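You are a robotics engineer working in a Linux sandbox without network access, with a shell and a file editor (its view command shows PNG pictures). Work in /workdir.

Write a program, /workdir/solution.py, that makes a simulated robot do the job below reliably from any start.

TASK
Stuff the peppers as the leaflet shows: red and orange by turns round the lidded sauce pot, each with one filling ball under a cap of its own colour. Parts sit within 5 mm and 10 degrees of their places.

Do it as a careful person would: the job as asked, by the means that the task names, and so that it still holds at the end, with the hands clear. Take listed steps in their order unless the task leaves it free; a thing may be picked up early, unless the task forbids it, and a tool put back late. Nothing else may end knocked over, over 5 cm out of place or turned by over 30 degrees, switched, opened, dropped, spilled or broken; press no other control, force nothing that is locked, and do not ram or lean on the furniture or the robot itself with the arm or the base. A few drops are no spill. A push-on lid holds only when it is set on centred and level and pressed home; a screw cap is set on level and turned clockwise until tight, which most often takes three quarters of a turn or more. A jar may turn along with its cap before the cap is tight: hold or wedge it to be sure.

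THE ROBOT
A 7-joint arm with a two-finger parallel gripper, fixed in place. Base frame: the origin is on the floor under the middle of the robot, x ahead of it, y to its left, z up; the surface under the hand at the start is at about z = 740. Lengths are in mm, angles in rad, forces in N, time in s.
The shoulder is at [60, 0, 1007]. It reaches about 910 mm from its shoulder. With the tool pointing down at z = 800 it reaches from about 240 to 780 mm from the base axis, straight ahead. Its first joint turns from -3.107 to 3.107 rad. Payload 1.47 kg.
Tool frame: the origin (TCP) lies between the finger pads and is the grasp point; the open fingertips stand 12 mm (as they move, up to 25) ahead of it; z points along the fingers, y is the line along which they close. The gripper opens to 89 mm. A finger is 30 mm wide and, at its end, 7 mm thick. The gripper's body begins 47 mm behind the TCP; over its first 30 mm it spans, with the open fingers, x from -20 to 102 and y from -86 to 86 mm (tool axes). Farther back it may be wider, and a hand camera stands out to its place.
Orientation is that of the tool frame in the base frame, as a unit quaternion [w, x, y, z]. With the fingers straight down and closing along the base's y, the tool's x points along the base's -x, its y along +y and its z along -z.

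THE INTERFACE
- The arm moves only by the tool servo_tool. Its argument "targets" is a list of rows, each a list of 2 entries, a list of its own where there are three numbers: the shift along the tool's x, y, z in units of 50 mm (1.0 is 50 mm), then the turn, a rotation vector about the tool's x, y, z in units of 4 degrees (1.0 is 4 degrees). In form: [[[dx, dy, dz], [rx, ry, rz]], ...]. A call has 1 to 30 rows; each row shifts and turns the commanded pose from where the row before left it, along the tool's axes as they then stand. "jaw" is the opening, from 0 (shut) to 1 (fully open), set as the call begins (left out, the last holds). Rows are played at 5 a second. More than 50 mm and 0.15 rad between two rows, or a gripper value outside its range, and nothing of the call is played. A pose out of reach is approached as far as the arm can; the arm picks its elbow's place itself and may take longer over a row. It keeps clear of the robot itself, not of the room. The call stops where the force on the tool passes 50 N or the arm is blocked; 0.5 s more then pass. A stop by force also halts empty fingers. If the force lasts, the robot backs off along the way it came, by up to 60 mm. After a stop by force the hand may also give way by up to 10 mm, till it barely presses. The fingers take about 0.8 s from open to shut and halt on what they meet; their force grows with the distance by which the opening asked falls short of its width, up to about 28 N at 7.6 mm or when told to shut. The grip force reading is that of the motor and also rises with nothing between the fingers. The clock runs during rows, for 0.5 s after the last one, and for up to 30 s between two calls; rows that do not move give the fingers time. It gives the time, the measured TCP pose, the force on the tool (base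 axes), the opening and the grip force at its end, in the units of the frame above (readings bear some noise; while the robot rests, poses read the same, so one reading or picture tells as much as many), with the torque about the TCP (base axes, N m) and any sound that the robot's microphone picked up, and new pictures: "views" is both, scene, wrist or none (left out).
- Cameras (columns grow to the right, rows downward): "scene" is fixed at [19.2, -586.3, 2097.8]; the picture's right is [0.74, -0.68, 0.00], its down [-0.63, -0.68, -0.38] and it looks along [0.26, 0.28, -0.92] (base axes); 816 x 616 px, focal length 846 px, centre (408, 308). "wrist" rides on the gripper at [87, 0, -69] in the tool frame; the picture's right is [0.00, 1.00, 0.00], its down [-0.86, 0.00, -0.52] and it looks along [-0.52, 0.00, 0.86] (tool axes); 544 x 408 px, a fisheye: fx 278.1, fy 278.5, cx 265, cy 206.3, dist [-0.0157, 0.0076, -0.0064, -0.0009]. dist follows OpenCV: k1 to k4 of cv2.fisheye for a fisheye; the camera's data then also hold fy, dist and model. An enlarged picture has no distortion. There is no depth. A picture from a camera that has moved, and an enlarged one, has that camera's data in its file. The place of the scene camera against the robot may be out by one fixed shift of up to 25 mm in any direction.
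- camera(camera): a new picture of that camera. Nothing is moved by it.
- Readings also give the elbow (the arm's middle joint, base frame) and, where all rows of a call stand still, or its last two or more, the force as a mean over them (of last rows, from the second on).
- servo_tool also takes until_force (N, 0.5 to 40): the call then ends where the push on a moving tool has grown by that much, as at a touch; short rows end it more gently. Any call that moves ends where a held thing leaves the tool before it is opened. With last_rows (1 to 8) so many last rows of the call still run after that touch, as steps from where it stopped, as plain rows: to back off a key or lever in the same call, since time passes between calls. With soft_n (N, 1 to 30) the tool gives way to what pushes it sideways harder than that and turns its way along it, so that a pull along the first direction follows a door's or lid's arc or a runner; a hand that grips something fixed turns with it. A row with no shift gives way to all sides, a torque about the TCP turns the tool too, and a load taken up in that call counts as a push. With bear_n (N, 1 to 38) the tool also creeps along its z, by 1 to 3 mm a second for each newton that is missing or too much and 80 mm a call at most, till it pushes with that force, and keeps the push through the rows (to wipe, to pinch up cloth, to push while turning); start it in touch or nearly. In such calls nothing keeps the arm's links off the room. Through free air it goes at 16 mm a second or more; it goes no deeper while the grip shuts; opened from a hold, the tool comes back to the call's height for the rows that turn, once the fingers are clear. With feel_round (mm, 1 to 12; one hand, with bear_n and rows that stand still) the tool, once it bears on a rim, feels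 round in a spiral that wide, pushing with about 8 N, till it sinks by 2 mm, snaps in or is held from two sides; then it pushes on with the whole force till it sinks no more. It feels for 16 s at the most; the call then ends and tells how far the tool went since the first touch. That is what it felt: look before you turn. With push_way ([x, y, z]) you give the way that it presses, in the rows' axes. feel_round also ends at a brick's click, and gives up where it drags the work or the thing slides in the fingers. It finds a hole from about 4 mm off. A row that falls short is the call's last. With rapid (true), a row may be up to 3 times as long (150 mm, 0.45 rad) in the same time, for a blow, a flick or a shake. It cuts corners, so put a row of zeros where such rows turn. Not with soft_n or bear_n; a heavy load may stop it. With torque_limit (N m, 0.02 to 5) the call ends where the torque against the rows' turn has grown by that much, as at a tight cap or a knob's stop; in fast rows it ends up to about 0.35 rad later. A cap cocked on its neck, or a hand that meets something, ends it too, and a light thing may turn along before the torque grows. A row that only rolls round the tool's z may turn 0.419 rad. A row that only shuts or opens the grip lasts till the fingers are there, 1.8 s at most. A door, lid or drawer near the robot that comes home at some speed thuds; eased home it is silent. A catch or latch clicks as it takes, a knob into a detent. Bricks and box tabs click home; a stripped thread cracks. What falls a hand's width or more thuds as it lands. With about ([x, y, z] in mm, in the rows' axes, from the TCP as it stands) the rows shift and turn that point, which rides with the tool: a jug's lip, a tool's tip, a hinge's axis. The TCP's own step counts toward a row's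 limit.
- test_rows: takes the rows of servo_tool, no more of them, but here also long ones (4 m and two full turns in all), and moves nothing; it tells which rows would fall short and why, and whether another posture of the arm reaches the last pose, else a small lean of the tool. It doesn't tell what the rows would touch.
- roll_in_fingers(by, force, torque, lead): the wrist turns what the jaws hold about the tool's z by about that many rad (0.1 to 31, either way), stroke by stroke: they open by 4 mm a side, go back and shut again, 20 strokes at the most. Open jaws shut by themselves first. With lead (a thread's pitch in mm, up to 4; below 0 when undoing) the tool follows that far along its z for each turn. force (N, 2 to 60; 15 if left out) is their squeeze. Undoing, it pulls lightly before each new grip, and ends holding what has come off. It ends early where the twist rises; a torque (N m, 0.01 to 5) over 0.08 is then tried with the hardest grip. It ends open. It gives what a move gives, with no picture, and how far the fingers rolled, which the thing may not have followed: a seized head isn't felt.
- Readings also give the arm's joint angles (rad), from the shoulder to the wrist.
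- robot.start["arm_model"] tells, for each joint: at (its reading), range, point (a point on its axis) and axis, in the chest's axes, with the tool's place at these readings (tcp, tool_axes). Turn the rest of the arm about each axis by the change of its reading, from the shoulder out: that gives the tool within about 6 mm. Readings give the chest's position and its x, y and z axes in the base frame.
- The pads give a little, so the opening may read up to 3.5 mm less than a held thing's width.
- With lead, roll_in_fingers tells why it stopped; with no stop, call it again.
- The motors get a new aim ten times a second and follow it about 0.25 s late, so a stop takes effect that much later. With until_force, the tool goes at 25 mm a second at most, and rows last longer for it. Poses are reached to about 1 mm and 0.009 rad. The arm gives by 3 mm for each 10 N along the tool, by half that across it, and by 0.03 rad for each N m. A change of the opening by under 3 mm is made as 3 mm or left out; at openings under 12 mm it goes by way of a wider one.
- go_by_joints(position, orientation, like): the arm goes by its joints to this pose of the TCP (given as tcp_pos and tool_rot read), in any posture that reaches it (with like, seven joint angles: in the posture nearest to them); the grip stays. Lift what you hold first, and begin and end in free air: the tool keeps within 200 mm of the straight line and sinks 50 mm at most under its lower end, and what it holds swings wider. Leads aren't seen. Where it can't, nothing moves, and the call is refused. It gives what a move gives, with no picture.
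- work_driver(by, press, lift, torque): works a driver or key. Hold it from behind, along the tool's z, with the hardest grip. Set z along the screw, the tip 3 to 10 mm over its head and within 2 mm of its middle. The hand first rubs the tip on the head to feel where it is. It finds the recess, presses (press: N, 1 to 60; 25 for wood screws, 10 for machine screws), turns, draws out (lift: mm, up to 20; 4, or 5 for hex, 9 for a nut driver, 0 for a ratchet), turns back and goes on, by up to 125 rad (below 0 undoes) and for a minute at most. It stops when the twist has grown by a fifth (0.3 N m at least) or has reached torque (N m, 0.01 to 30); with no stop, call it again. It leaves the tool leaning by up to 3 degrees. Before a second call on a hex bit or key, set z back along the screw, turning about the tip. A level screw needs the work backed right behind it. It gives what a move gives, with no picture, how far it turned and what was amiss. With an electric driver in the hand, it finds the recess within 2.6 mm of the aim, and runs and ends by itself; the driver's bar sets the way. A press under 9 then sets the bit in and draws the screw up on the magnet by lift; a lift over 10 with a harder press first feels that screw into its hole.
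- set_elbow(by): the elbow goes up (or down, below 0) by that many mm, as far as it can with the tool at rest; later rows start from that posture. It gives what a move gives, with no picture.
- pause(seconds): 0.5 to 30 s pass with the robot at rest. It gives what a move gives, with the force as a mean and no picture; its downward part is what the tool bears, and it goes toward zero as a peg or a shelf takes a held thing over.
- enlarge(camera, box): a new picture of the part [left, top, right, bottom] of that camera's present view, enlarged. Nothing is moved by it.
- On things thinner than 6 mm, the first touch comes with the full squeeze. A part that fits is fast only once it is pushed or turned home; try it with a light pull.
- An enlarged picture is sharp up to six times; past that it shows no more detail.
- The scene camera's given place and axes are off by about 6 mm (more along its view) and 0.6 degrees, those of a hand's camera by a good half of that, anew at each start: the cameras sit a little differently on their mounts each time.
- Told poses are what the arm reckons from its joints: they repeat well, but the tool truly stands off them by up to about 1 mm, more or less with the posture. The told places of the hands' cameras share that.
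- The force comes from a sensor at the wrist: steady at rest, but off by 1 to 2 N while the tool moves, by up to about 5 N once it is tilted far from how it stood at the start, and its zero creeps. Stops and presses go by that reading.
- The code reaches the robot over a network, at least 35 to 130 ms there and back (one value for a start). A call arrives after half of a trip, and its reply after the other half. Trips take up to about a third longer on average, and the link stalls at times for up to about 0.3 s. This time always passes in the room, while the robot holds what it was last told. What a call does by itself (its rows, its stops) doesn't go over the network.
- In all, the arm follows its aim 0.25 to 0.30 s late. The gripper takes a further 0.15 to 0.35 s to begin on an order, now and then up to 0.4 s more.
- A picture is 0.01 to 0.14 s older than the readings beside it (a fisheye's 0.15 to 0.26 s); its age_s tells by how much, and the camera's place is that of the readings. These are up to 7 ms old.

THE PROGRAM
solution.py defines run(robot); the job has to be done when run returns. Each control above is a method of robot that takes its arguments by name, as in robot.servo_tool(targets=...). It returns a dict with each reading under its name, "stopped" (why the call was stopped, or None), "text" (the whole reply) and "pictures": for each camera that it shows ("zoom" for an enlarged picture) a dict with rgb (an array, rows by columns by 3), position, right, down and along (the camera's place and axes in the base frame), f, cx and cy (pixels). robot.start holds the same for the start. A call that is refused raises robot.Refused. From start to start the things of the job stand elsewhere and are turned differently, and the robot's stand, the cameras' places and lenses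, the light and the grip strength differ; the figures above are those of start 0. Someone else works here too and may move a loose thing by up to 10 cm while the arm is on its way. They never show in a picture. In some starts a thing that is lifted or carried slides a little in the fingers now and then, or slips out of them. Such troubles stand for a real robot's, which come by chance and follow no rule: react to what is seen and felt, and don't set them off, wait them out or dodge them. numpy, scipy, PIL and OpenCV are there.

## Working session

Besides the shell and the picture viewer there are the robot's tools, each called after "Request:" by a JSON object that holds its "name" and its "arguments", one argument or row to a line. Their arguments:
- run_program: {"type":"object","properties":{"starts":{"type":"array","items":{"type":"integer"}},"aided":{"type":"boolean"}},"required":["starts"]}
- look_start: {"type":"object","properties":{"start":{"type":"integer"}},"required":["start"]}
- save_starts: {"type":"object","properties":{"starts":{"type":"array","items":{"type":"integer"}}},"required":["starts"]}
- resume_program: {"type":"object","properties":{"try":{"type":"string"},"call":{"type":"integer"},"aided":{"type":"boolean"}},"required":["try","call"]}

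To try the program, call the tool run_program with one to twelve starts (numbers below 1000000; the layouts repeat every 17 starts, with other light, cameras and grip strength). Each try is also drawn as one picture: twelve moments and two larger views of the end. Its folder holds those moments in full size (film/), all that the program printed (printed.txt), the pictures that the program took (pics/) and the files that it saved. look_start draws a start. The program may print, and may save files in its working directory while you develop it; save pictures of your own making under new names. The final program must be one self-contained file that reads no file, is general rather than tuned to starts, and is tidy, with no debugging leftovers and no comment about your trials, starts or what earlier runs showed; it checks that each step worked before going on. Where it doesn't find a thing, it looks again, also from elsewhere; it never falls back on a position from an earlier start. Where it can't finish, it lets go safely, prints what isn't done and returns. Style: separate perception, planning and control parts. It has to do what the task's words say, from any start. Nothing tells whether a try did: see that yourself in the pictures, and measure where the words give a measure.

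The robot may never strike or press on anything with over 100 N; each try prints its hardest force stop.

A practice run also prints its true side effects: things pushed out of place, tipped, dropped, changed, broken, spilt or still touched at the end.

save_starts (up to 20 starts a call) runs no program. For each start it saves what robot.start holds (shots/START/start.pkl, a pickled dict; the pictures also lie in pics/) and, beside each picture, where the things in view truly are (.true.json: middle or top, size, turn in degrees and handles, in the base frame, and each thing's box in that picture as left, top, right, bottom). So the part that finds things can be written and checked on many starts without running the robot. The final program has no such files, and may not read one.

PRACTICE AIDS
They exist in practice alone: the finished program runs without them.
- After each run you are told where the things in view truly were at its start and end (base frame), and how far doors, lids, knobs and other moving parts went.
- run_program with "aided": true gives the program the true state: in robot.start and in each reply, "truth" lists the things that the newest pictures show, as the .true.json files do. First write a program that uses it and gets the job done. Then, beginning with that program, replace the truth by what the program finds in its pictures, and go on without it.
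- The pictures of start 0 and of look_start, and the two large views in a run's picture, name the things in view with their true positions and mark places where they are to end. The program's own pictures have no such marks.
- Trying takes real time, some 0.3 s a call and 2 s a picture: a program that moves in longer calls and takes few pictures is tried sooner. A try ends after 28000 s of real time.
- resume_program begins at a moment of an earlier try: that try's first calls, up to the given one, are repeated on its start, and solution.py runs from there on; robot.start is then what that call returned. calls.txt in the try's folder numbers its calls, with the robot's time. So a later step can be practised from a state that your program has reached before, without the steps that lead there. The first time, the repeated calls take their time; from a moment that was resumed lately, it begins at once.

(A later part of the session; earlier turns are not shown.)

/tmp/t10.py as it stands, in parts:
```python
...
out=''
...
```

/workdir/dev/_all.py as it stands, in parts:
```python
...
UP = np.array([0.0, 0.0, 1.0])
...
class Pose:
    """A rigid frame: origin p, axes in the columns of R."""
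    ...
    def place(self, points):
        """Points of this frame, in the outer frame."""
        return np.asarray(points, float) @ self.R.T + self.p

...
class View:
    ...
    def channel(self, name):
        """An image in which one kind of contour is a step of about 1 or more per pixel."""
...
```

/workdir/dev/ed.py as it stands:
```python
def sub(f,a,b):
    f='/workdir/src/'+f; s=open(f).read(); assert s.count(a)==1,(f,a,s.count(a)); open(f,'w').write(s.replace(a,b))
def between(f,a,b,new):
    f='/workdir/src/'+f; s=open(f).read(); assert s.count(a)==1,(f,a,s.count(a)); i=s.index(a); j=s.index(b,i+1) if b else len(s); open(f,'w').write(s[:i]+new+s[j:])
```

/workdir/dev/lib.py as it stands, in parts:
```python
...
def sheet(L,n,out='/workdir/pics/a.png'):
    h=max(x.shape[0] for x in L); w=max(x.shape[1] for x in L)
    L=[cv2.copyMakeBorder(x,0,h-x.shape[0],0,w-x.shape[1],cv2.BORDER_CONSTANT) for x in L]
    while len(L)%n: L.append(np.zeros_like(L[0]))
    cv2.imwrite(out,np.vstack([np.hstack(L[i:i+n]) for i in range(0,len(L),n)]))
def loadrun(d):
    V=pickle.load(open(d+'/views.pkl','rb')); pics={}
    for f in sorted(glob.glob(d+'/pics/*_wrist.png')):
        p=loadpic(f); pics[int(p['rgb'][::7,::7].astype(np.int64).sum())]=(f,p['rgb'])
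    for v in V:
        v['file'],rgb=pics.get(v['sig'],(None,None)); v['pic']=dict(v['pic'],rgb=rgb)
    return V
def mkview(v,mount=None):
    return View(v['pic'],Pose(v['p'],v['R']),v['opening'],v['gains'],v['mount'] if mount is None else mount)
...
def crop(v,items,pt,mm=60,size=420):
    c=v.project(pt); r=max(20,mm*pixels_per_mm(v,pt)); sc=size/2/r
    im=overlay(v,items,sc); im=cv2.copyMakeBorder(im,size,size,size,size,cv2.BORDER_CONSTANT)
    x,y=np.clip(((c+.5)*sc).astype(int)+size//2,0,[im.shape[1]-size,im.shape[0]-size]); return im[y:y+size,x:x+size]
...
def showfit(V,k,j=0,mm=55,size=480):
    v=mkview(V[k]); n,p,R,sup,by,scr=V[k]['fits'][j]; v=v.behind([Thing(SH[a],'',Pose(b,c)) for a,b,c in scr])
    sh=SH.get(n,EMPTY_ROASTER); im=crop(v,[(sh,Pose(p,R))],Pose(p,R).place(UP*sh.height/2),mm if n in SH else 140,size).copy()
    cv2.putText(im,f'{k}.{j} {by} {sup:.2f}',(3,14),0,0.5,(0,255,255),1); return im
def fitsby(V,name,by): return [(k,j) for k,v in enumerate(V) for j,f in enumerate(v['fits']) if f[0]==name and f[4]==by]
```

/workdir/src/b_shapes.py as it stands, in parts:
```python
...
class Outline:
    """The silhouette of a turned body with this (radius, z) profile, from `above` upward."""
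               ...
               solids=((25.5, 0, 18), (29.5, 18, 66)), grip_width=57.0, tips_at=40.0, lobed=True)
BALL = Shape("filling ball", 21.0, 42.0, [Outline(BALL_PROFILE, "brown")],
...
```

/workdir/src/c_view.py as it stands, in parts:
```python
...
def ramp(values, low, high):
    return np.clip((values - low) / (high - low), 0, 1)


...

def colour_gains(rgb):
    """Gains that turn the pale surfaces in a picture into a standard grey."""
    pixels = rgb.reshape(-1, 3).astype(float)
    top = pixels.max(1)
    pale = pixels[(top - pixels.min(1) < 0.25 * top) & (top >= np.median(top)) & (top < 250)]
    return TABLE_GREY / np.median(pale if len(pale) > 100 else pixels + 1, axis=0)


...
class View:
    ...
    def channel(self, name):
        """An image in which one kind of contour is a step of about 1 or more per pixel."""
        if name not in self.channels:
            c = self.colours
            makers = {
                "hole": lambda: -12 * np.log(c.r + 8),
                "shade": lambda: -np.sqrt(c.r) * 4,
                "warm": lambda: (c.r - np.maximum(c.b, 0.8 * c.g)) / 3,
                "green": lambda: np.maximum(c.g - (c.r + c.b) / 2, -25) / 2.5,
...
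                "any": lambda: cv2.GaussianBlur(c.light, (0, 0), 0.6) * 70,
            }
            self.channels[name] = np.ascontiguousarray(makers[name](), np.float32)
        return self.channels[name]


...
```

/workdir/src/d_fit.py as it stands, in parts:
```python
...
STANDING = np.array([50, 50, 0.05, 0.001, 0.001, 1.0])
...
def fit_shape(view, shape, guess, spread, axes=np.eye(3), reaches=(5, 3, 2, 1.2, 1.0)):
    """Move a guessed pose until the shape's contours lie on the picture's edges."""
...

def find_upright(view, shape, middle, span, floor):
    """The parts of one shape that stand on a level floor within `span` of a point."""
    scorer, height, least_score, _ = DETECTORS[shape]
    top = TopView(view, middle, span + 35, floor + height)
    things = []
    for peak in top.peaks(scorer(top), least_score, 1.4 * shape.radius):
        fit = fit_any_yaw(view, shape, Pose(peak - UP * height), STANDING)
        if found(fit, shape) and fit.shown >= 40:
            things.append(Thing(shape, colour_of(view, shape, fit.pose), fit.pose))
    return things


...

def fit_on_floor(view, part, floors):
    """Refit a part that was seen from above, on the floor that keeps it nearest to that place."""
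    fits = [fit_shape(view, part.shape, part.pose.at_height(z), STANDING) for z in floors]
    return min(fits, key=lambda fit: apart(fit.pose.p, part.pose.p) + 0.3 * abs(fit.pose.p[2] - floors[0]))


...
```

```bash
cd /workdir; cat > /tmp/t7.py <<'E'
exec(open('/workdir/dev/lib.py').read())
V=loadrun('runs/012_start14')
A=fitsby(V,'filling ball','fit_on_floor')[:1]+fitsby(V,'filling ball','pick_up')[:1]
B=[(k,j) for k,j in fitsby(V,'filling ball','check') if 'place 5' in V[k]['step']][:3]
ims=[showfit(V,*a,size=380,mm=45) for a in A+B]
for k,j in A+B:
    v=mkview(V[k]); n,p,R=V[k]['fits'][j][:3]; v.rgb=np.repeat((v.channel('brown')*10+60)[...,None],3,2); ims.append(crop(v,[],Pose(p,R).place(UP*21),45,380))
for k,j in A+B:
    v=mkview(V[k]); n,p,R=V[k]['fits'][j][:3]; v.rgb=np.repeat((v.colours.warmth*500+60)[...,None],3,2); ims.append(crop(v,[],Pose(p,R).place(UP*21),45,380))
sheet(ims,5)
E
python /tmp/t7.py
```

```text
(no output)
```

View /workdir/pics/a.png

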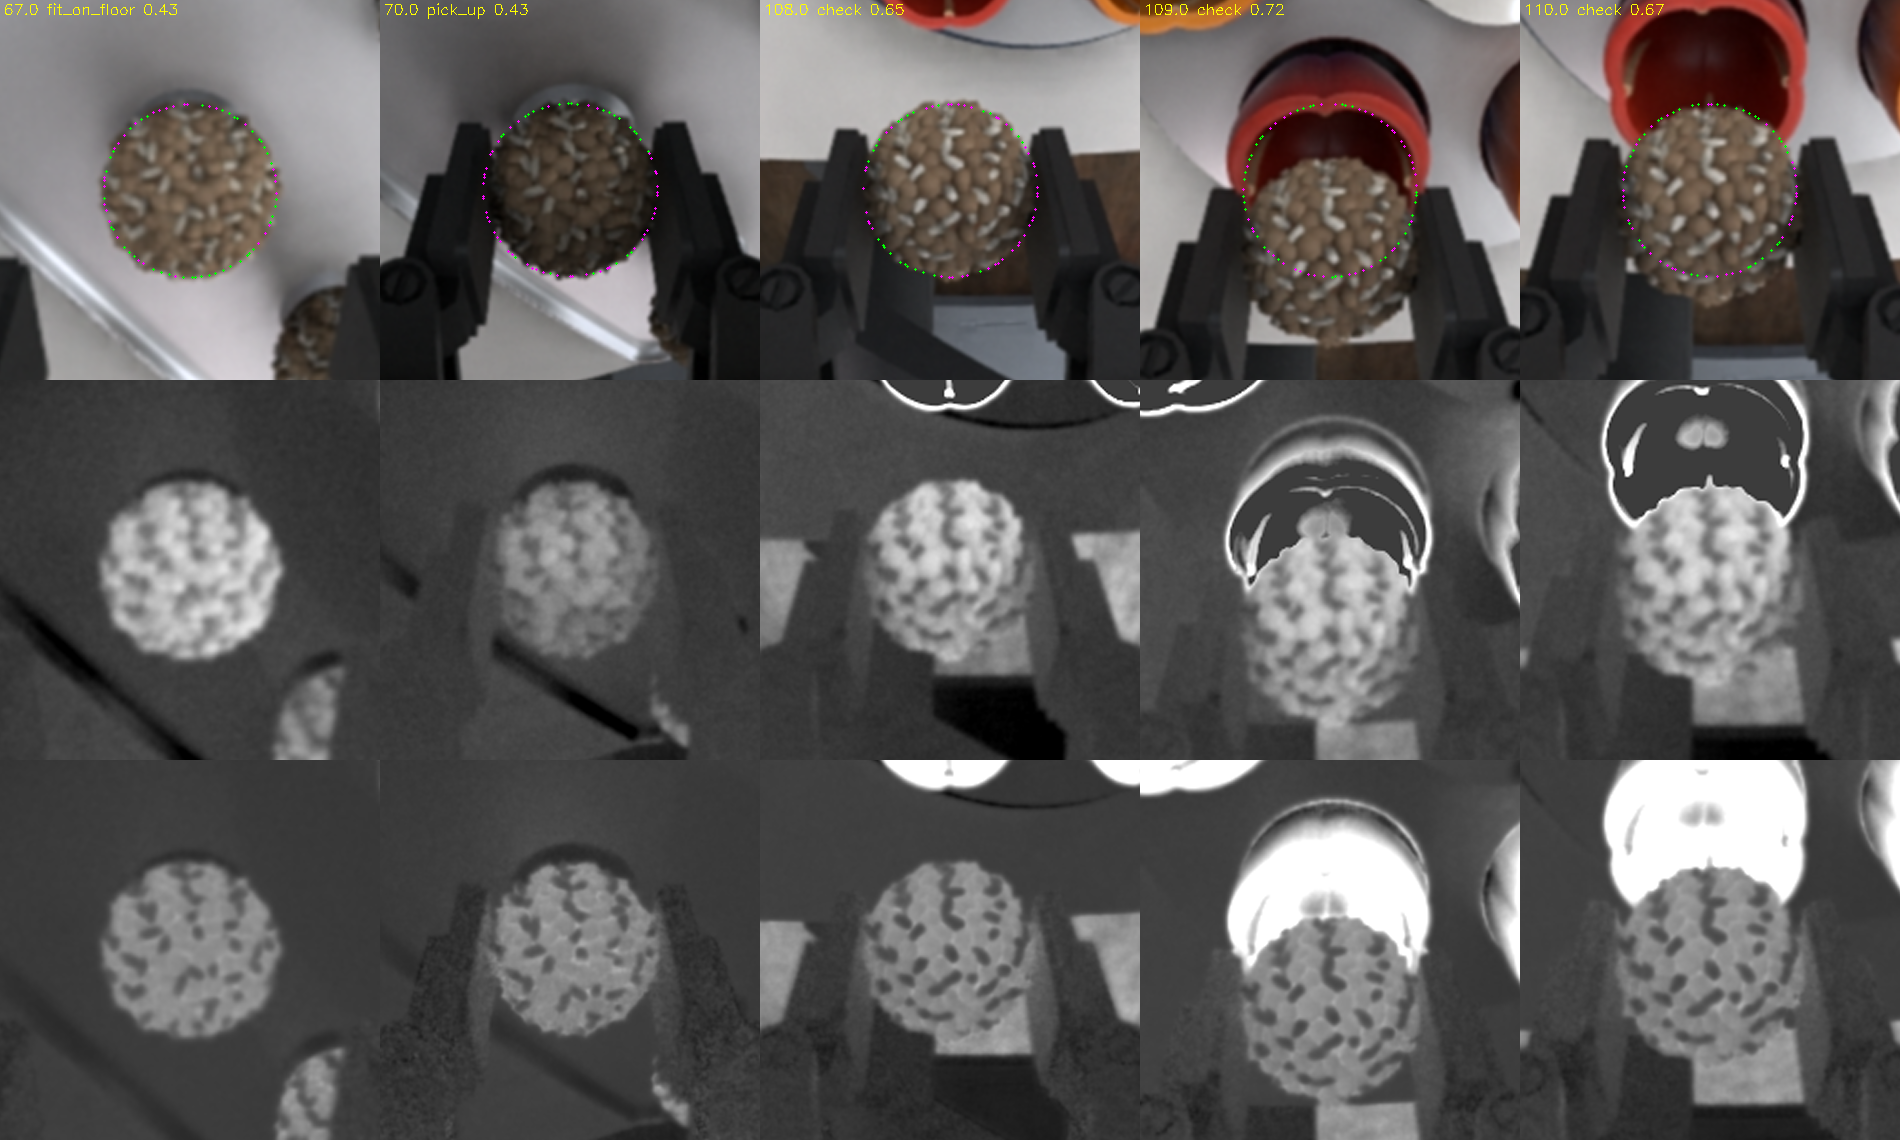

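```bash
cd /workdir; python - <<'E'
exec(open('/workdir/dev/ed.py').read())
sub('c_view.py','"brown": lambda: (c.r - c.b) * (1 - c.vivid) / 2.5,','"brown": lambda: 12 * blobs(ramp(c.warmth, 0.0, 0.18) * ramp(c.warmth, 0.42, 0.34), 7),')
sub('c_view.py','''def colour_gains''','''def blobs(mask, size):
    """A soft mask with its specks filled and its thin lines removed."""
    kernel = cv2.getStructuringElement(cv2.MORPH_ELLIPSE, (size, size))
    for operation in (cv2.MORPH_CLOSE, cv2.MORPH_OPEN):
        mask = cv2.morphologyEx(mask.astype(np.float32), operation, kernel)
    return cv2.GaussianBlur(mask, (0, 0), 0.8)


def colour_gains''')
E
cat > /tmp/t11.py <<'E'
exec(open('/workdir/dev/lib.py').read())
ims=[]
for run in ('012_start14','012_start0'):
  V=loadrun('runs/'+run)
  for r in (20.2,20.6,21):
    S=replace(BALL,contours=[Outline([(r*math.sin(a),21-r*math.cos(a)) for a in np.linspace(0,math.pi,19)],'brown')]); out=[]
    for by in ('find_upright','fit_on_floor','pick_up'):
        L=[(k,j) for k,j in fitsby(V,'filling ball',by) if V[k]['fits'][j][1][2]>742 and (by!='pick_up' or j==0)]
        F=[fit_shape(mkview(V[k]),S,Pose(V[k]['fits'][j][1]+[2,1,0]),STANDING) for k,j in L]
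        out.append((round(min(f.support for f in F),2),round(np.median([f.support for f in F]),2),round(np.median([f.merit for f in F]),2)))
    print(run,r,np.array(out).tolist())
E
python /tmp/t11.py; python /tmp/t10.py runs/012_start14 | grep fill | cut -c1-250;  python /tmp/t10.py runs/012_start0 | grep -E "fill|cap" | cut -c1-250
```

```text
012_start14 20.2 [[0.58, 0.97, 0.83], [0.58, 0.96, 0.78], [0.82, 0.83, 0.76]]
012_start14 20.6 [[0.85, 0.96, 0.86], [0.92, 0.96, 0.85], [0.75, 0.81, 0.73]]
012_start14 21 [[0.6, 0.89, 0.75], [0.9, 0.92, 0.83], [0.67, 0.73, 0.63]]
012_start0 20.2 [[0.9, 0.97, 0.83], [0.83, 0.94, 0.78], [0.84, 0.93, 0.83]]
012_start0 20.6 [[0.85, 0.96, 0.86], [0.97, 1.0, 0.88], [0.81, 0.85, 0.76]]
012_start0 21 [[0.69, 0.9, 0.76], [0.92, 0.95, 0.83], [0.66, 0.78, 0.67]]
67 fill 0.96 [-0.5, -0.9, 0.0]
69 fill 0.97 [0.0, -0.8, 0.0] | sq 0.075 0.90 [0.3, 0.3, 36.9]
72 fill 0.94 [-0.5, -0.1, 0.0] | sq 0.045 0.85 [1.2, -0.0, 36.2] | 0.71 | 0.65 MOVED [ 3.2 -0.1 -3. ]
79 fill 0.96 [-0.5, -0.3, 0.0] | sq 0.045 0.88 [-0.8, 0.1, 36.2] | 0.79 MOVED [ 3.2 -0.1 -3. ] | 0.74 MOVED [ 3.9 -0.  -3.1]
86 fill 0.97 [-1.0, -0.3, 0.0] | sq 0.045 0.89 [1.0, -0.5, 36.2] | 0.88 MOVED [ 0.  -0.  -2.7] | 0.71 MOVED [ 3.8 -0.  -6.1] | 0.74 MOVED [ 3.9  0.  -6. ] | 0.47 MOVED [-0.  -0.1 -6.2] | 0.81 MOVED [-0.1 -0.  -7. ] | 0.53 MOVED [-0.  -0.  -5.2] | 0.5
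99 fill 1.00 [-1.5, -0.8, 0.0] | sq 0.045 0.88 [2.5, 0.1, 37.0] | 0.75 MOVED [-0.   0.  -4.6] | 0.83 MOVED [ 2.5 -0.1 -6.5]
106 fill 0.90  | sq 0.015 0.93 [-1.1, -0.1, 37.7] | 0.53 | 0.53 MOVED [-0.1  0.   0.8] | 0.56 MOVED [-0.2 -0.   1.5] | 0.64 MOVED [ 3.1 -0.1 -1.3] | 0.54 | 0.64 MOVED [ 2.2 -0.  -0.7] | 0.62 MOVED [ 1.8 -0.1 -0.4] | 0.53 MOVED [-0.1 -0.   0.7] | 0.54
83 fill 0.99 [0.5, 0.9, 0.0] | sq 0.030 0.86 [-0.6, -1.1, 37.0] | 0.82 MOVED [ 3.4  0.1 -2.7] | 0.65 MOVED [ 5.1  0.  -5.1]
90 fill 0.99 [-0.0, 0.5, 0.0] | sq 0.015 0.93 [1.3, -1.2, 36.1] | 0.74 | 0.68 MOVED [ 3.2  0.3 -2.3]
97 fill 0.99 [1.1, 0.3, 0.0] | sq 0.060 0.92 [0.1, -1.2, 37.0] | 0.74 MOVED [ 0. -0.  1.] | 0.54 MOVED [ 3.6  0.1 -2.6]
104 fill 0.99 [0.9, 1.1, 0.0] | sq 0.015 0.97 [0.4, -0.7, 37.1] | 0.81 | 0.86 MOVED [ 2.2  0.1 -1.4]
111 fill 0.93  | sq 0.030 0.96 [1.1, -1.2, 37.1] | 0.79 | 0.76 MOVED [ 2.3  0.1 -1.8]
118 fill 1.00 [1.0, 1.0, 0.0] | sq 0.045 0.94 [0.9, -1.2, 36.2] | 0.82 MOVED [ 1.9  0.2 -1.8] | 0.74 MOVED [ 3.3  0.2 -1.8]
125 cap 0.77 [1.3, 0.0, 0.0] | sq 0.030 0.83 [0.1, -0.2, 50.6] | 0.65 | 0.57 MOVED [ 0.  -0.  -1.2]
132 cap 0.80 [2.1, 0.1, 0.0] | sq 0.030 0.85 [-0.4, 0.5, 51.1] | 0.53 | 0.44 MOVED [-0.  -0.  -0.9]
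139 cap 0.83 [1.0, -0.4, 0.0] | sq 0.030 0.86 [0.9, 0.3, 50.3] | 0.77 | 0.76
146 cap 0.76  | sq 0.030 0.82 [-0.0, 0.2, 51.2] | 0.80 | 0.86 MOVED [-0.  -0.   0.7]
153 cap 0.81 [1.1, -0.7, 0.0] | sq 0.030 0.80 [0.0, 0.6, 50.9] | 0.73 | 0.63
160 cap 0.69 [1.2, -0.1, 0.0] | sq 0.030 0.81 [0.2, 0.1, 51.5] | 0.58 MOVED [ 0.7 -0.3 -1.8] | 0.59 MOVED [ 0.  -0.  -0.9]Traceback (most recent call last):
  File "/tmp/t10.py", line 19, in <module>
    print(out); sheet(ims,4)
                ~~~~~^^^^^^^
  File "<string>", line 19, in sheet
ValueError: max() iterable argument is empty
```

```bash
cd /workdir && ls -la . src dev runs && wc -l src/*.py && cat mk.sh && cat src/a_head.py src/b_shapes.py
```

```text
.:
total 100
drwxr-xr-x  8 agent agent  4096 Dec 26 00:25 .
drwxr-xr-x 22 root  root   4096 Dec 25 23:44 ..
drwxr-xr-x  2 agent agent  4096 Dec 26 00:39 dev
-rwxr-xr-x  1 agent agent   369 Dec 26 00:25 mk.sh
drwxr-xr-x  2 agent agent  4096 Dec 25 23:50 pics
drwxr-xr-x 16 agent agent  4096 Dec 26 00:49 runs
drwxr-xr-x 19 agent agent  4096 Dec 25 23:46 shots
-rw-r--r--  1 agent agent 62676 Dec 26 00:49 solution.py
drwxr-xr-x  2 agent agent  4096 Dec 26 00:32 src
drwxr-xr-x  3 agent agent  4096 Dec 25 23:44 start0

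dev:
total 96
drwxr-xr-x 2 agent agent  4096 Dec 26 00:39 .
drwxr-xr-x 8 agent agent  4096 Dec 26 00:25 ..
-rw-r--r-- 1 agent agent 59277 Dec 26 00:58 _all.py
-rw-r--r-- 1 agent agent  2841 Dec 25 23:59 base.py
-rw-r--r-- 1 agent agent  2139 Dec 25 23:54 core0.py
-rw-r--r-- 1 agent agent  3784 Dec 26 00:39 dbg.py
-rw-r--r-- 1 agent agent   322 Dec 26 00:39 ed.py
-rw-r--r-- 1 agent agent  3098 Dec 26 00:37 lib.py
-rw-r--r-- 1 agent agent   596 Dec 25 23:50 mont.py
-rwxr-xr-x 1 agent agent   241 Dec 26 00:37 step.sh

runs:
total 64
drwxr-xr-x 16 agent agent 4096 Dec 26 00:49 .
drwxr-xr-x  8 agent agent 4096 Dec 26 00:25 ..
drwxr-xr-x  4 agent agent 4096 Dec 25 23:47 002_start0
drwxr-xr-x  4 agent agent 4096 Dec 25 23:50 003_start0
drwxr-xr-x  4 agent agent 4096 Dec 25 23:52 004_start0
drwxr-xr-x  4 agent agent 4096 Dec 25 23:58 005_start0
drwxr-xr-x  4 agent agent 4096 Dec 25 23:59 006_start0
drwxr-xr-x  4 agent agent 4096 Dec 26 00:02 007_start0
drwxr-xr-x  4 agent agent 4096 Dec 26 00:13 008_start1
drwxr-xr-x  4 agent agent 4096 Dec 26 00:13 008_start14
drwxr-xr-x  4 agent agent 4096 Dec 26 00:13 008_start9
drwxr-xr-x  4 agent agent 4096 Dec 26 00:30 009_start0
drwxr-xr-x  4 agent agent 4096 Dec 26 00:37 010_start0
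drwxr-xr-x  4 agent agent 4096 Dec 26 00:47 011_start0
drwxr-xr-x  4 agent agent 4096 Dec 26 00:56 012_start0
drwxr-xr-x  4 agent agent 4096 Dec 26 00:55 012_start14

src:
total 72
drwxr-xr-x 2 agent agent  4096 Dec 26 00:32 .
drwxr-xr-x 8 agent agent  4096 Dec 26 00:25 ..
-rw-r--r-- 1 agent agent  2988 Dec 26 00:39 a_head.py
-rw-r--r-- 1 agent agent  7715 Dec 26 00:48 b_shapes.py
-rw-r--r-- 1 agent agent  8016 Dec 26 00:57 c_view.py
-rw-r--r-- 1 agent agent 15241 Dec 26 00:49 d_fit.py
-rw-r--r-- 1 agent agent  7929 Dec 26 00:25 e_plan.py
-rw-r--r-- 1 agent agent  6044 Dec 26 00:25 f_ctrl.py
-rw-r--r-- 1 agent agent 11344 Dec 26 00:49 g_job.py
  106 src/a_head.py
  192 src/b_shapes.py
  185 src/c_view.py
  326 src/d_fit.py
  195 src/e_plan.py
  134 src/f_ctrl.py
  243 src/g_job.py
 1381 total
#!/bin/sh
# ./mk.sh dev | final
cd /workdir
python - "$1" <<'P'
import sys,glob
parts=[open(f).read().strip('\n') for f in sorted(glob.glob('src/[a-y]_*.py'))]
s='\n\n\n'.join(parts)+'\n'
if sys.argv[1]=='dev': s+=open('dev/dbg.py').read()
open('solution.py','w').write(s)
compile(s,'solution.py','exec')
P
python -m pyflakes solution.py 2>/dev/null; wc -l solution.py
"""Stuff six peppers in a roaster, in the order of the leaflet.

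The sauce pot goes into the middle hole and gets its lid; red and orange peppers go round it by
turns; each gets a filling ball and then a cap of its own colour.

Parts of this file: geometry, the parts' shapes, perception, planning, control, the job.
Lengths are in mm, angles in rad, forces in N. A part's frame has its origin in the middle of its
foot and z along its axis.
"""
import copy
import math
from dataclasses import dataclass, replace
from functools import cached_property

import cv2
import numpy as np
from scipy.optimize import least_squares
from scipy.spatial.transform import Rotation

# ======================================================================================
# Geometry
# ======================================================================================

UP = np.array([0.0, 0.0, 1.0])
QUARTER = math.pi / 2


def wrap(angle, period=2 * math.pi):
    return (angle + period / 2) % period - period / 2


def unit(vector):
    return vector / (np.linalg.norm(vector, axis=-1, keepdims=True) + 1e-12)


def turn(rotation_vector):
    return Rotation.from_rotvec(rotation_vector).as_matrix()


def turn_vector(matrix):
    return Rotation.from_matrix(matrix).as_rotvec()


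def compass(angle):
    """Level unit vectors at these angles."""
    angle = np.asarray(angle, float)
    return np.stack([np.cos(angle), np.sin(angle), np.zeros_like(angle)], -1)


def bearing(vector):
    return math.atan2(vector[1], vector[0])


def apart(a, b):
    """Distance of two points as seen from above."""
    return math.hypot(a[0] - b[0], a[1] - b[1])


class Pose:
    """A rigid frame: origin p, axes in the columns of R."""

    def __init__(self, p=(0, 0, 0), R=None):
        self.p = np.array(p, float)
        self.R = np.eye(3) if R is None else np.array(R, float)

    @classmethod
    def upright(cls, p, yaw=0.0):
        return cls(p, turn(UP * yaw))

    def __matmul__(self, other):
        return Pose(self.R @ other.p + self.p, self.R @ other.R)

    def inverse(self):
        return Pose(-self.R.T @ self.p, self.R.T)

    def place(self, points):
        """Points of this frame, in the outer frame."""
        return np.asarray(points, float) @ self.R.T + self.p

    def local(self, points):
        """Points of the outer frame, in this frame."""
        return (np.asarray(points, float) - self.p) @ self.R

    def shifted(self, by):
        return Pose(self.p + by, self.R)

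    def at_height(self, z):
        return Pose([self.p[0], self.p[1], z], self.R)

    def turned(self, rotation_vector, about):
        R = turn(rotation_vector)
        return Pose(R @ (self.p - about) + about, R @ self.R)

    @property
    def axis(self):
        return self.R[:, 2]

    @property
    def yaw(self):
        return math.atan2(self.R[1, 0] - self.R[0, 1], self.R[0, 0] + self.R[1, 1])

    @property
    def tilt(self):
        return math.acos(np.clip(self.R[2, 2], -1, 1))


# ======================================================================================
# The parts' shapes
# ======================================================================================

TABLE_Z = 740.0
TRAY_FLOOR = 4.0         # heights over the table
ROASTER_FLOOR = 5.0
PLATE_TOP = 37.0
PLATE_THICKNESS = 1.2
ROASTER_RADIUS = 128.0
HOLE_RING = 81.3
HOLE_RADIUS = 31.0
POT_HOLE_RADIUS = 29.2
SLOTS = 6
CONTOUR_POINTS = 72

FINGER_HALF_WIDTH = 15.0
PAD_THICKNESS = 7.0
KNUCKLE_THICKNESS = 15.0
KNUCKLE_SETBACK = 12.0   # the finger is thicker from so far behind its tip
FULL_OPENING = 89.0


def fingertip(opening):
    """How far the fingertips stand ahead of the TCP: they swing on 55 mm links."""
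    return math.sqrt(55.0 ** 2 - (35.5 - (FULL_OPENING - opening) / 2) ** 2) - 30.0


def lobes(angle):
    """A pepper's radius relative to its greatest: four lobes, creased along x and y."""
    return 1 - 0.11 * (1 - np.abs(np.sin(2 * angle))) ** 2


def circle(radius, z, lobed=False, count=CONTOUR_POINTS):
    angle = (np.arange(count) + 0.5) * 2 * math.pi / count
    scale = lobes(angle) if lobed else np.ones(count)
    return compass(angle) * (radius * scale)[:, None] + UP * z


class Edge:
    """A circular edge of a part. The picture's `channel` is higher inside it than outside.

    An edge that lies `under` a mouth (radius, z) is seen only through that mouth.
    """

    def __init__(self, radius, z, channel, lobed=False, under=None, count=CONTOUR_POINTS):
        self.points = circle(radius, z, lobed, count)
        self.z, self.channel, self.under = z, channel, under

    def trace(self, eye):
        sight = eye - self.points
        shown = sight[:, 2] > 0.15 * np.linalg.norm(sight, axis=1)
        if self.under:
            radius, z = self.under
            crossing = self.points + sight * ((z - self.z) / np.maximum(sight[:, 2:], 1e-6))
            shown &= np.hypot(crossing[:, 0], crossing[:, 1]) < radius - 4.0
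        return self.points, shown


class Outline:
    """The silhouette of a turned body with this (radius, z) profile, from `above` upward."""

    def __init__(self, profile, channel, lobed=False, above=-1.0):
        profile = np.array(profile, float)
        run = np.r_[0, np.cumsum(np.linalg.norm(np.diff(profile, axis=0), axis=1))]
        marks = np.union1d(np.arange(0, run[-1], 1.5), run)
        rings = zip(np.interp(marks, run, profile[:, 0]), np.interp(marks, run, profile[:, 1]))
        self.mesh = np.vstack([circle(r, z, lobed, 2 * CONTOUR_POINTS) for r, z in rings])
        self.middle = UP * (profile[0, 1] + profile[-1, 1]) / 2
        self.channel, self.above = channel, above

    def trace(self, eye):
        along = unit(self.middle - eye)
        right = unit(np.cross(along, UP if abs(along[2]) < 0.9 else [1.0, 0, 0]))
        x, y, depth = ((self.mesh - eye) @ np.array([right, np.cross(along, right), along]).T).T
        sector = ((np.arctan2(y, x) / (2 * math.pi) % 1) * CONTOUR_POINTS).astype(int)
        order = np.lexsort((np.hypot(x, y) / depth, sector))
        outermost = order[np.r_[np.diff(sector[order]) > 0, True]]
        points = self.mesh[outermost]
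        return points, points[:, 2] > self.above


class Hole:
    """A hole in the roaster's plate: its upper edge on the near side, the lower one beyond."""

    channel = "hole"

    def __init__(self, middle, radius):
        self.middle = middle
        self.points = circle(radius, PLATE_TOP, count=48) + middle

    def trace(self, eye):
        far = ((self.points - eye)[:, :2] * (self.points - self.middle)[:, :2]).sum(1) > 0
        return self.points - np.outer(far, UP) * PLATE_THICKNESS, np.ones(len(far), bool)


class Squashed:
    """Another contour, on a part that is deformed by a matrix."""

    def __init__(self, contour, matrix):
        self.contour, self.matrix, self.channel = contour, matrix, contour.channel

    def trace(self, eye):
        points, shown = self.contour.trace(np.linalg.solve(self.matrix, eye))
        return points @ self.matrix.T, shown


@dataclass(eq=False)
class Shape:
    name: str
    radius: float
    height: float
    contours: list
    solids: tuple = ()           # cylinders (radius, from z, to z) that enclose it
    grip_width: float = 0.0      # where the fingers take it
    tips_at: float = 0.0         # height of the fingertips over its foot, when they do
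    plug: float = 0.0            # how deep its foot sinks into the mouth that it covers
    lobed: bool = False
    roughness: float = 0.7       # how far its true contours may lie off the model's

    def squashed(self, along, share):
        matrix = np.eye(3) - share * np.outer(along, along)
        return replace(self, contours=[Squashed(c, matrix) for c in self.contours])


PEPPER_PROFILE = [(16, 0), (19.8, 2.5), (22.5, 8), (25.6, 18), (27.7, 28), (28.9, 38), (29.4, 48),
                  (29.5, 58), (29.4, 66)]
CAP_PROFILE = [(29.4, 7), (29.2, 12), (27.8, 15.5), (25.2, 18.5), (20, 22), (14, 23.5)]
BALL_PROFILE = [(20.4 * math.sin(a), 21 - 20.4 * math.cos(a)) for a in np.linspace(0, math.pi, 19)]

POT = Shape("sauce pot", 28.0, 56.0,
            [Edge(23.8, 56, "shade"), Edge(24, 40, "warm", under=(24, 56))],
            solids=((28, 0, 56),), grip_width=56.0, tips_at=37.0)
LID = Shape("lid", 29.0, 34.0,
            [Outline([(29, 7), (29, 10)], "any"),
             Outline([(7.5, 16), (7.5, 20), (9, 24), (9, 32), (7, 34)], "any", above=23)],
            solids=((24, 0, 7), (29, 7, 14), (9, 14, 34)), grip_width=18.0, tips_at=16.5, plug=7.0)
PEPPER = Shape("pepper", 29.5, 66.0,
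               [Outline(PEPPER_PROFILE, "warm", lobed=True), Edge(24.4, 66, "shade", lobed=True)],
               solids=((25.5, 0, 18), (29.5, 18, 66)), grip_width=57.0, tips_at=40.0, lobed=True)
BALL = Shape("filling ball", 21.0, 42.0, [Outline(BALL_PROFILE, "brown")],
             solids=((15, 0, 42), (21, 7, 35)), grip_width=42.0, tips_at=13.0, roughness=1.2)
CAP = Shape("cap", 29.5, 46.0,
            [Outline(CAP_PROFILE, "warm", lobed=True), Edge(5.7, 46, "any", count=24)],
            solids=((23, 0, 24), (29.5, 7, 18), (7, 24, 46)), grip_width=12.0, tips_at=26.0, plug=7.0, lobed=True)


@dataclass(eq=False)
class Thing:
    shape: Shape
    colour: str
    pose: Pose

    @property
    def kind(self):
        return self.shape, self.colour

    @property
    def middle(self):
        return self.pose.place(UP * self.shape.height / 2)

    def distance(self, points):
        x, y, z = self.pose.local(points).T
        return np.min([np.maximum.reduce([np.hypot(x, y) - radius, low - z, z - high])
                       for radius, low, high in self.shape.solids], 0)

    def hides(self, eye, points):
        eye = self.pose.local(eye)
        sight = self.pose.local(points) - eye + 1e-9
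        nearest = -(sight[..., :2] @ eye[:2]) / (sight[..., :2] ** 2).sum(-1)
        hidden = False
        for radius, low, high in self.shape.solids:
            a, b = (np.clip((z - eye[2]) / sight[..., 2], 0, 1) for z in (low, high))
            share = np.clip(nearest, np.minimum(a, b), np.maximum(a, b))
            passing = np.linalg.norm(eye[:2] + sight[..., :2] * share[..., None], axis=-1)
            hidden = hidden | ((a != b) & (passing < radius + 1))
        return hidden


def hole_middle(slot):
    """In the roaster's frame; slot None is the pot's hole."""
    return np.zeros(3) if slot is None else HOLE_RING * compass(slot * 2 * math.pi / SLOTS)


def roaster_shape(empty):
    holes = [Hole(hole_middle(s), POT_HOLE_RADIUS if s is None else HOLE_RADIUS) for s in empty]
    return Shape("roaster", ROASTER_RADIUS, PLATE_TOP, holes)


EMPTY_ROASTER = roaster_shape([None, *range(SLOTS)])
```

```bash
cd /workdir && cat src/c_view.py
```

```text
# ======================================================================================
# Perception: pictures
# ======================================================================================

LENS_RADIUS = 278.0      # pixels of the fisheye that show anything
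TABLE_GREY = 140.0       # pictures are scaled so that the table top has about this value


def ramp(values, low, high):
    return np.clip((values - low) / (high - low), 0, 1)


def sample(image, pixels):
    pixels = np.asarray(pixels, np.float32)
    return cv2.remap(image, pixels[..., 0], pixels[..., 1], cv2.INTER_CUBIC,
                     borderMode=cv2.BORDER_REPLICATE)


def blobs(mask, size):
    """A soft mask with its specks filled and its thin lines removed."""
    kernel = cv2.getStructuringElement(cv2.MORPH_ELLIPSE, (size, size))
    for operation in (cv2.MORPH_CLOSE, cv2.MORPH_OPEN):
        mask = cv2.morphologyEx(mask.astype(np.float32), operation, kernel)
    return cv2.GaussianBlur(mask, (0, 0), 0.8)


def colour_gains(rgb):
    """Gains that turn the pale surfaces in a picture into a standard grey."""
    pixels = rgb.reshape(-1, 3).astype(float)
    top = pixels.max(1)
    pale = pixels[(top - pixels.min(1) < 0.25 * top) & (top >= np.median(top)) & (top < 250)]
    return TABLE_GREY / np.median(pale if len(pale) > 100 else pixels + 1, axis=0)


def hand_boxes(opening):
    """The hand's parts that can hide things from its camera, as corner pairs in the tool frame."""
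    inner, tip, half = opening / 2 + 0.5, fingertip(opening) + 0.5, FINGER_HALF_WIDTH + 1
    finger = [((-half, inner, -60), (half, inner + PAD_THICKNESS + 1, tip)),
              ((-13, inner, -60), (13, inner + KNUCKLE_THICKNESS + 1, tip - KNUCKLE_SETBACK + 2)),
              ((-21, inner, -60), (21, inner + 22, tip - 42)),
              ((-21, inner, -90), (21, inner + 55, tip - 52))]
    mirrored = [((a[0], -b[1], a[2]), (b[0], -a[1], b[2])) for a, b in finger]
    return np.array(finger + mirrored + [((-40, -62, -150), (38, 62, -46))], float)


class Colours:
    """What the pixels of an RGB image look like."""

    def __init__(self, rgb):
        self.r, self.g, self.b = (np.maximum(rgb[..., i], 0) for i in range(3))

    @cached_property
    def light(self):
        return np.log(self.r + self.g + self.b + 30)

    @cached_property
    def warmth(self):
        return (self.r - self.b) / (self.r + self.b + 20)

    @cached_property
    def redness(self):
        return (self.r - self.g) / (self.r + self.g + 20)

    @cached_property
    def vivid(self):
        return ramp(self.warmth, 0.3, 0.45) * ramp(self.redness, 0.12, 0.22)

    @cached_property
    def green(self):
        return ramp(-self.redness, 0.02, 0.08) * ramp((self.g - self.b) / (self.g + self.b + 20), 0.05, 0.12)

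    @cached_property
    def brown(self):
        return ramp(self.warmth, 0.03, 0.14) * ramp(self.redness, 0.27, 0.19) * ramp(self.redness, -0.02, 0.02)


class View:
    """One picture, with its camera's model and the hand as it stood."""

    def __init__(self, picture, tool, opening, gains, mount=np.zeros(6)):
        self.tool, self.boxes = tool, hand_boxes(opening)
        u, _, vt = np.linalg.svd(np.array([picture[k] for k in ("right", "down", "along")], float).T)
        self.told = Pose(picture["position"], u @ vt)
        self.focal = np.array([picture["f"], picture.get("fy", picture["f"])], float)
        self.centre = np.array([picture["cx"], picture["cy"]], float)
        self.fisheye = picture["dist"] if picture.get("model") == "fisheye" else None
        self.rgb = cv2.GaussianBlur((picture["rgb"] * gains).astype(np.float32), (0, 0), 0.7)
        self.colours = Colours(self.rgb)
        self.channels, self.screens = {}, []
        self.remount(mount)

    def behind(self, things):
        """The same view, knowing that these things hide what is behind them."""
        view = copy.copy(self)
        view.screens = self.screens + list(things)
        return view

    def remount(self, mount):
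        """Correct the told camera by a shift and a turn in its own axes."""
        self.camera = self.told @ Pose(mount[:3], turn(mount[3:]))

    def project(self, points):
        x = self.camera.local(points)
        if self.fisheye is None:
            return x[..., :2] / np.maximum(x[..., 2:], 1.0) * self.focal + self.centre
        off = np.hypot(x[..., 0], x[..., 1]) + 1e-9
        angle = np.minimum(np.arctan2(off, x[..., 2]), 1.3)
        bent = angle * np.polyval([*self.fisheye[::-1], 1.0], angle ** 2)
        return x[..., :2] * (bent / off)[..., None] * self.focal + self.centre

    def in_frame(self, pixels):
        rows, columns = self.rgb.shape[:2]
        inside = ((pixels > 3) & (pixels < [columns - 4, rows - 4])).all(-1)
        if self.fisheye is not None:
            inside &= np.linalg.norm(pixels - self.centre, axis=-1) < LENS_RADIUS
        return inside

    def shows(self, points):
        """Which of these points are in the picture and not hidden."""
        eye = self.tool.local(self.camera.p)
        sight = self.tool.local(points) - eye + 1e-9
        seen = self.in_frame(self.project(points))
        for low, high in self.boxes:
            a, b = (low - eye) / sight, (high - eye) / sight
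            enter, leave = np.minimum(a, b).max(-1), np.maximum(a, b).min(-1)
            seen &= ~((enter < leave) & (enter < 1) & (leave > 0))
        for thing in self.screens:
            seen &= ~thing.hides(self.camera.p, points)
        return seen

    def channel(self, name):
        """An image in which one kind of contour is a step of about 1 or more per pixel."""
        if name not in self.channels:
            c = self.colours
            makers = {
                "hole": lambda: -12 * np.log(c.r + 8),
                "shade": lambda: -np.sqrt(c.r) * 4,
                "warm": lambda: (c.r - np.maximum(c.b, 0.8 * c.g)) / 3,
                "green": lambda: np.maximum(c.g - (c.r + c.b) / 2, -25) / 2.5,
                "brown": lambda: 12 * blobs(ramp(c.warmth, 0.0, 0.18) * ramp(c.warmth, 0.42, 0.34), 7),
                "any": lambda: cv2.GaussianBlur(c.light, (0, 0), 0.6) * 70,
            }
            self.channels[name] = np.ascontiguousarray(makers[name](), np.float32)
        return self.channels[name]


class TopView(Colours):
    """A picture laid onto a level plane, as a square map."""

    DIRECTIONS = compass(np.arange(20) * math.pi / 10)[:, :2]

    def __init__(self, view, middle, span, z):
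        self.cell = max(1.5, span / 200)
        steps = np.arange(-span, span + self.cell / 2, self.cell)
        self.points = np.stack(np.broadcast_arrays(
            middle[0] + steps[None, :], middle[1] + steps[:, None], z), -1)
        super().__init__(sample(view.rgb, view.project(self.points)))
        self.seen = view.shows(self.points).astype(np.float32)

    def shift(self, values, by):
        """At each cell, the value that lies so many mm from it."""
        matrix = np.array([[1, 0, -by[0] / self.cell], [0, 1, -by[1] / self.cell]], np.float32)
        return cv2.warpAffine(values.astype(np.float32), matrix, values.shape[::-1])

    def ring(self, values, radius):
        return np.array([self.shift(values, radius * d) for d in self.DIRECTIONS])

    def smooth(self, values, sigma):
        return cv2.GaussianBlur(values.astype(np.float32), (0, 0), sigma / self.cell)

    def all_round(self, evidence, radius):
        """The mean of a ring's evidence over the part of the ring that is in sight."""
        seen = self.ring(self.seen, radius)
        return (evidence * seen).sum(0) / np.maximum(seen.sum(0), 0.8 * len(seen))

    def peaks(self, score, least, spacing, most=10):
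        score = score.copy()
        found = []
        while len(found) < most and score.max() > least:
            point = self.points[np.unravel_index(score.argmax(), score.shape)]
            found.append(point)
            score[np.linalg.norm(self.points - point, axis=-1) < spacing] = 0
        return found
```

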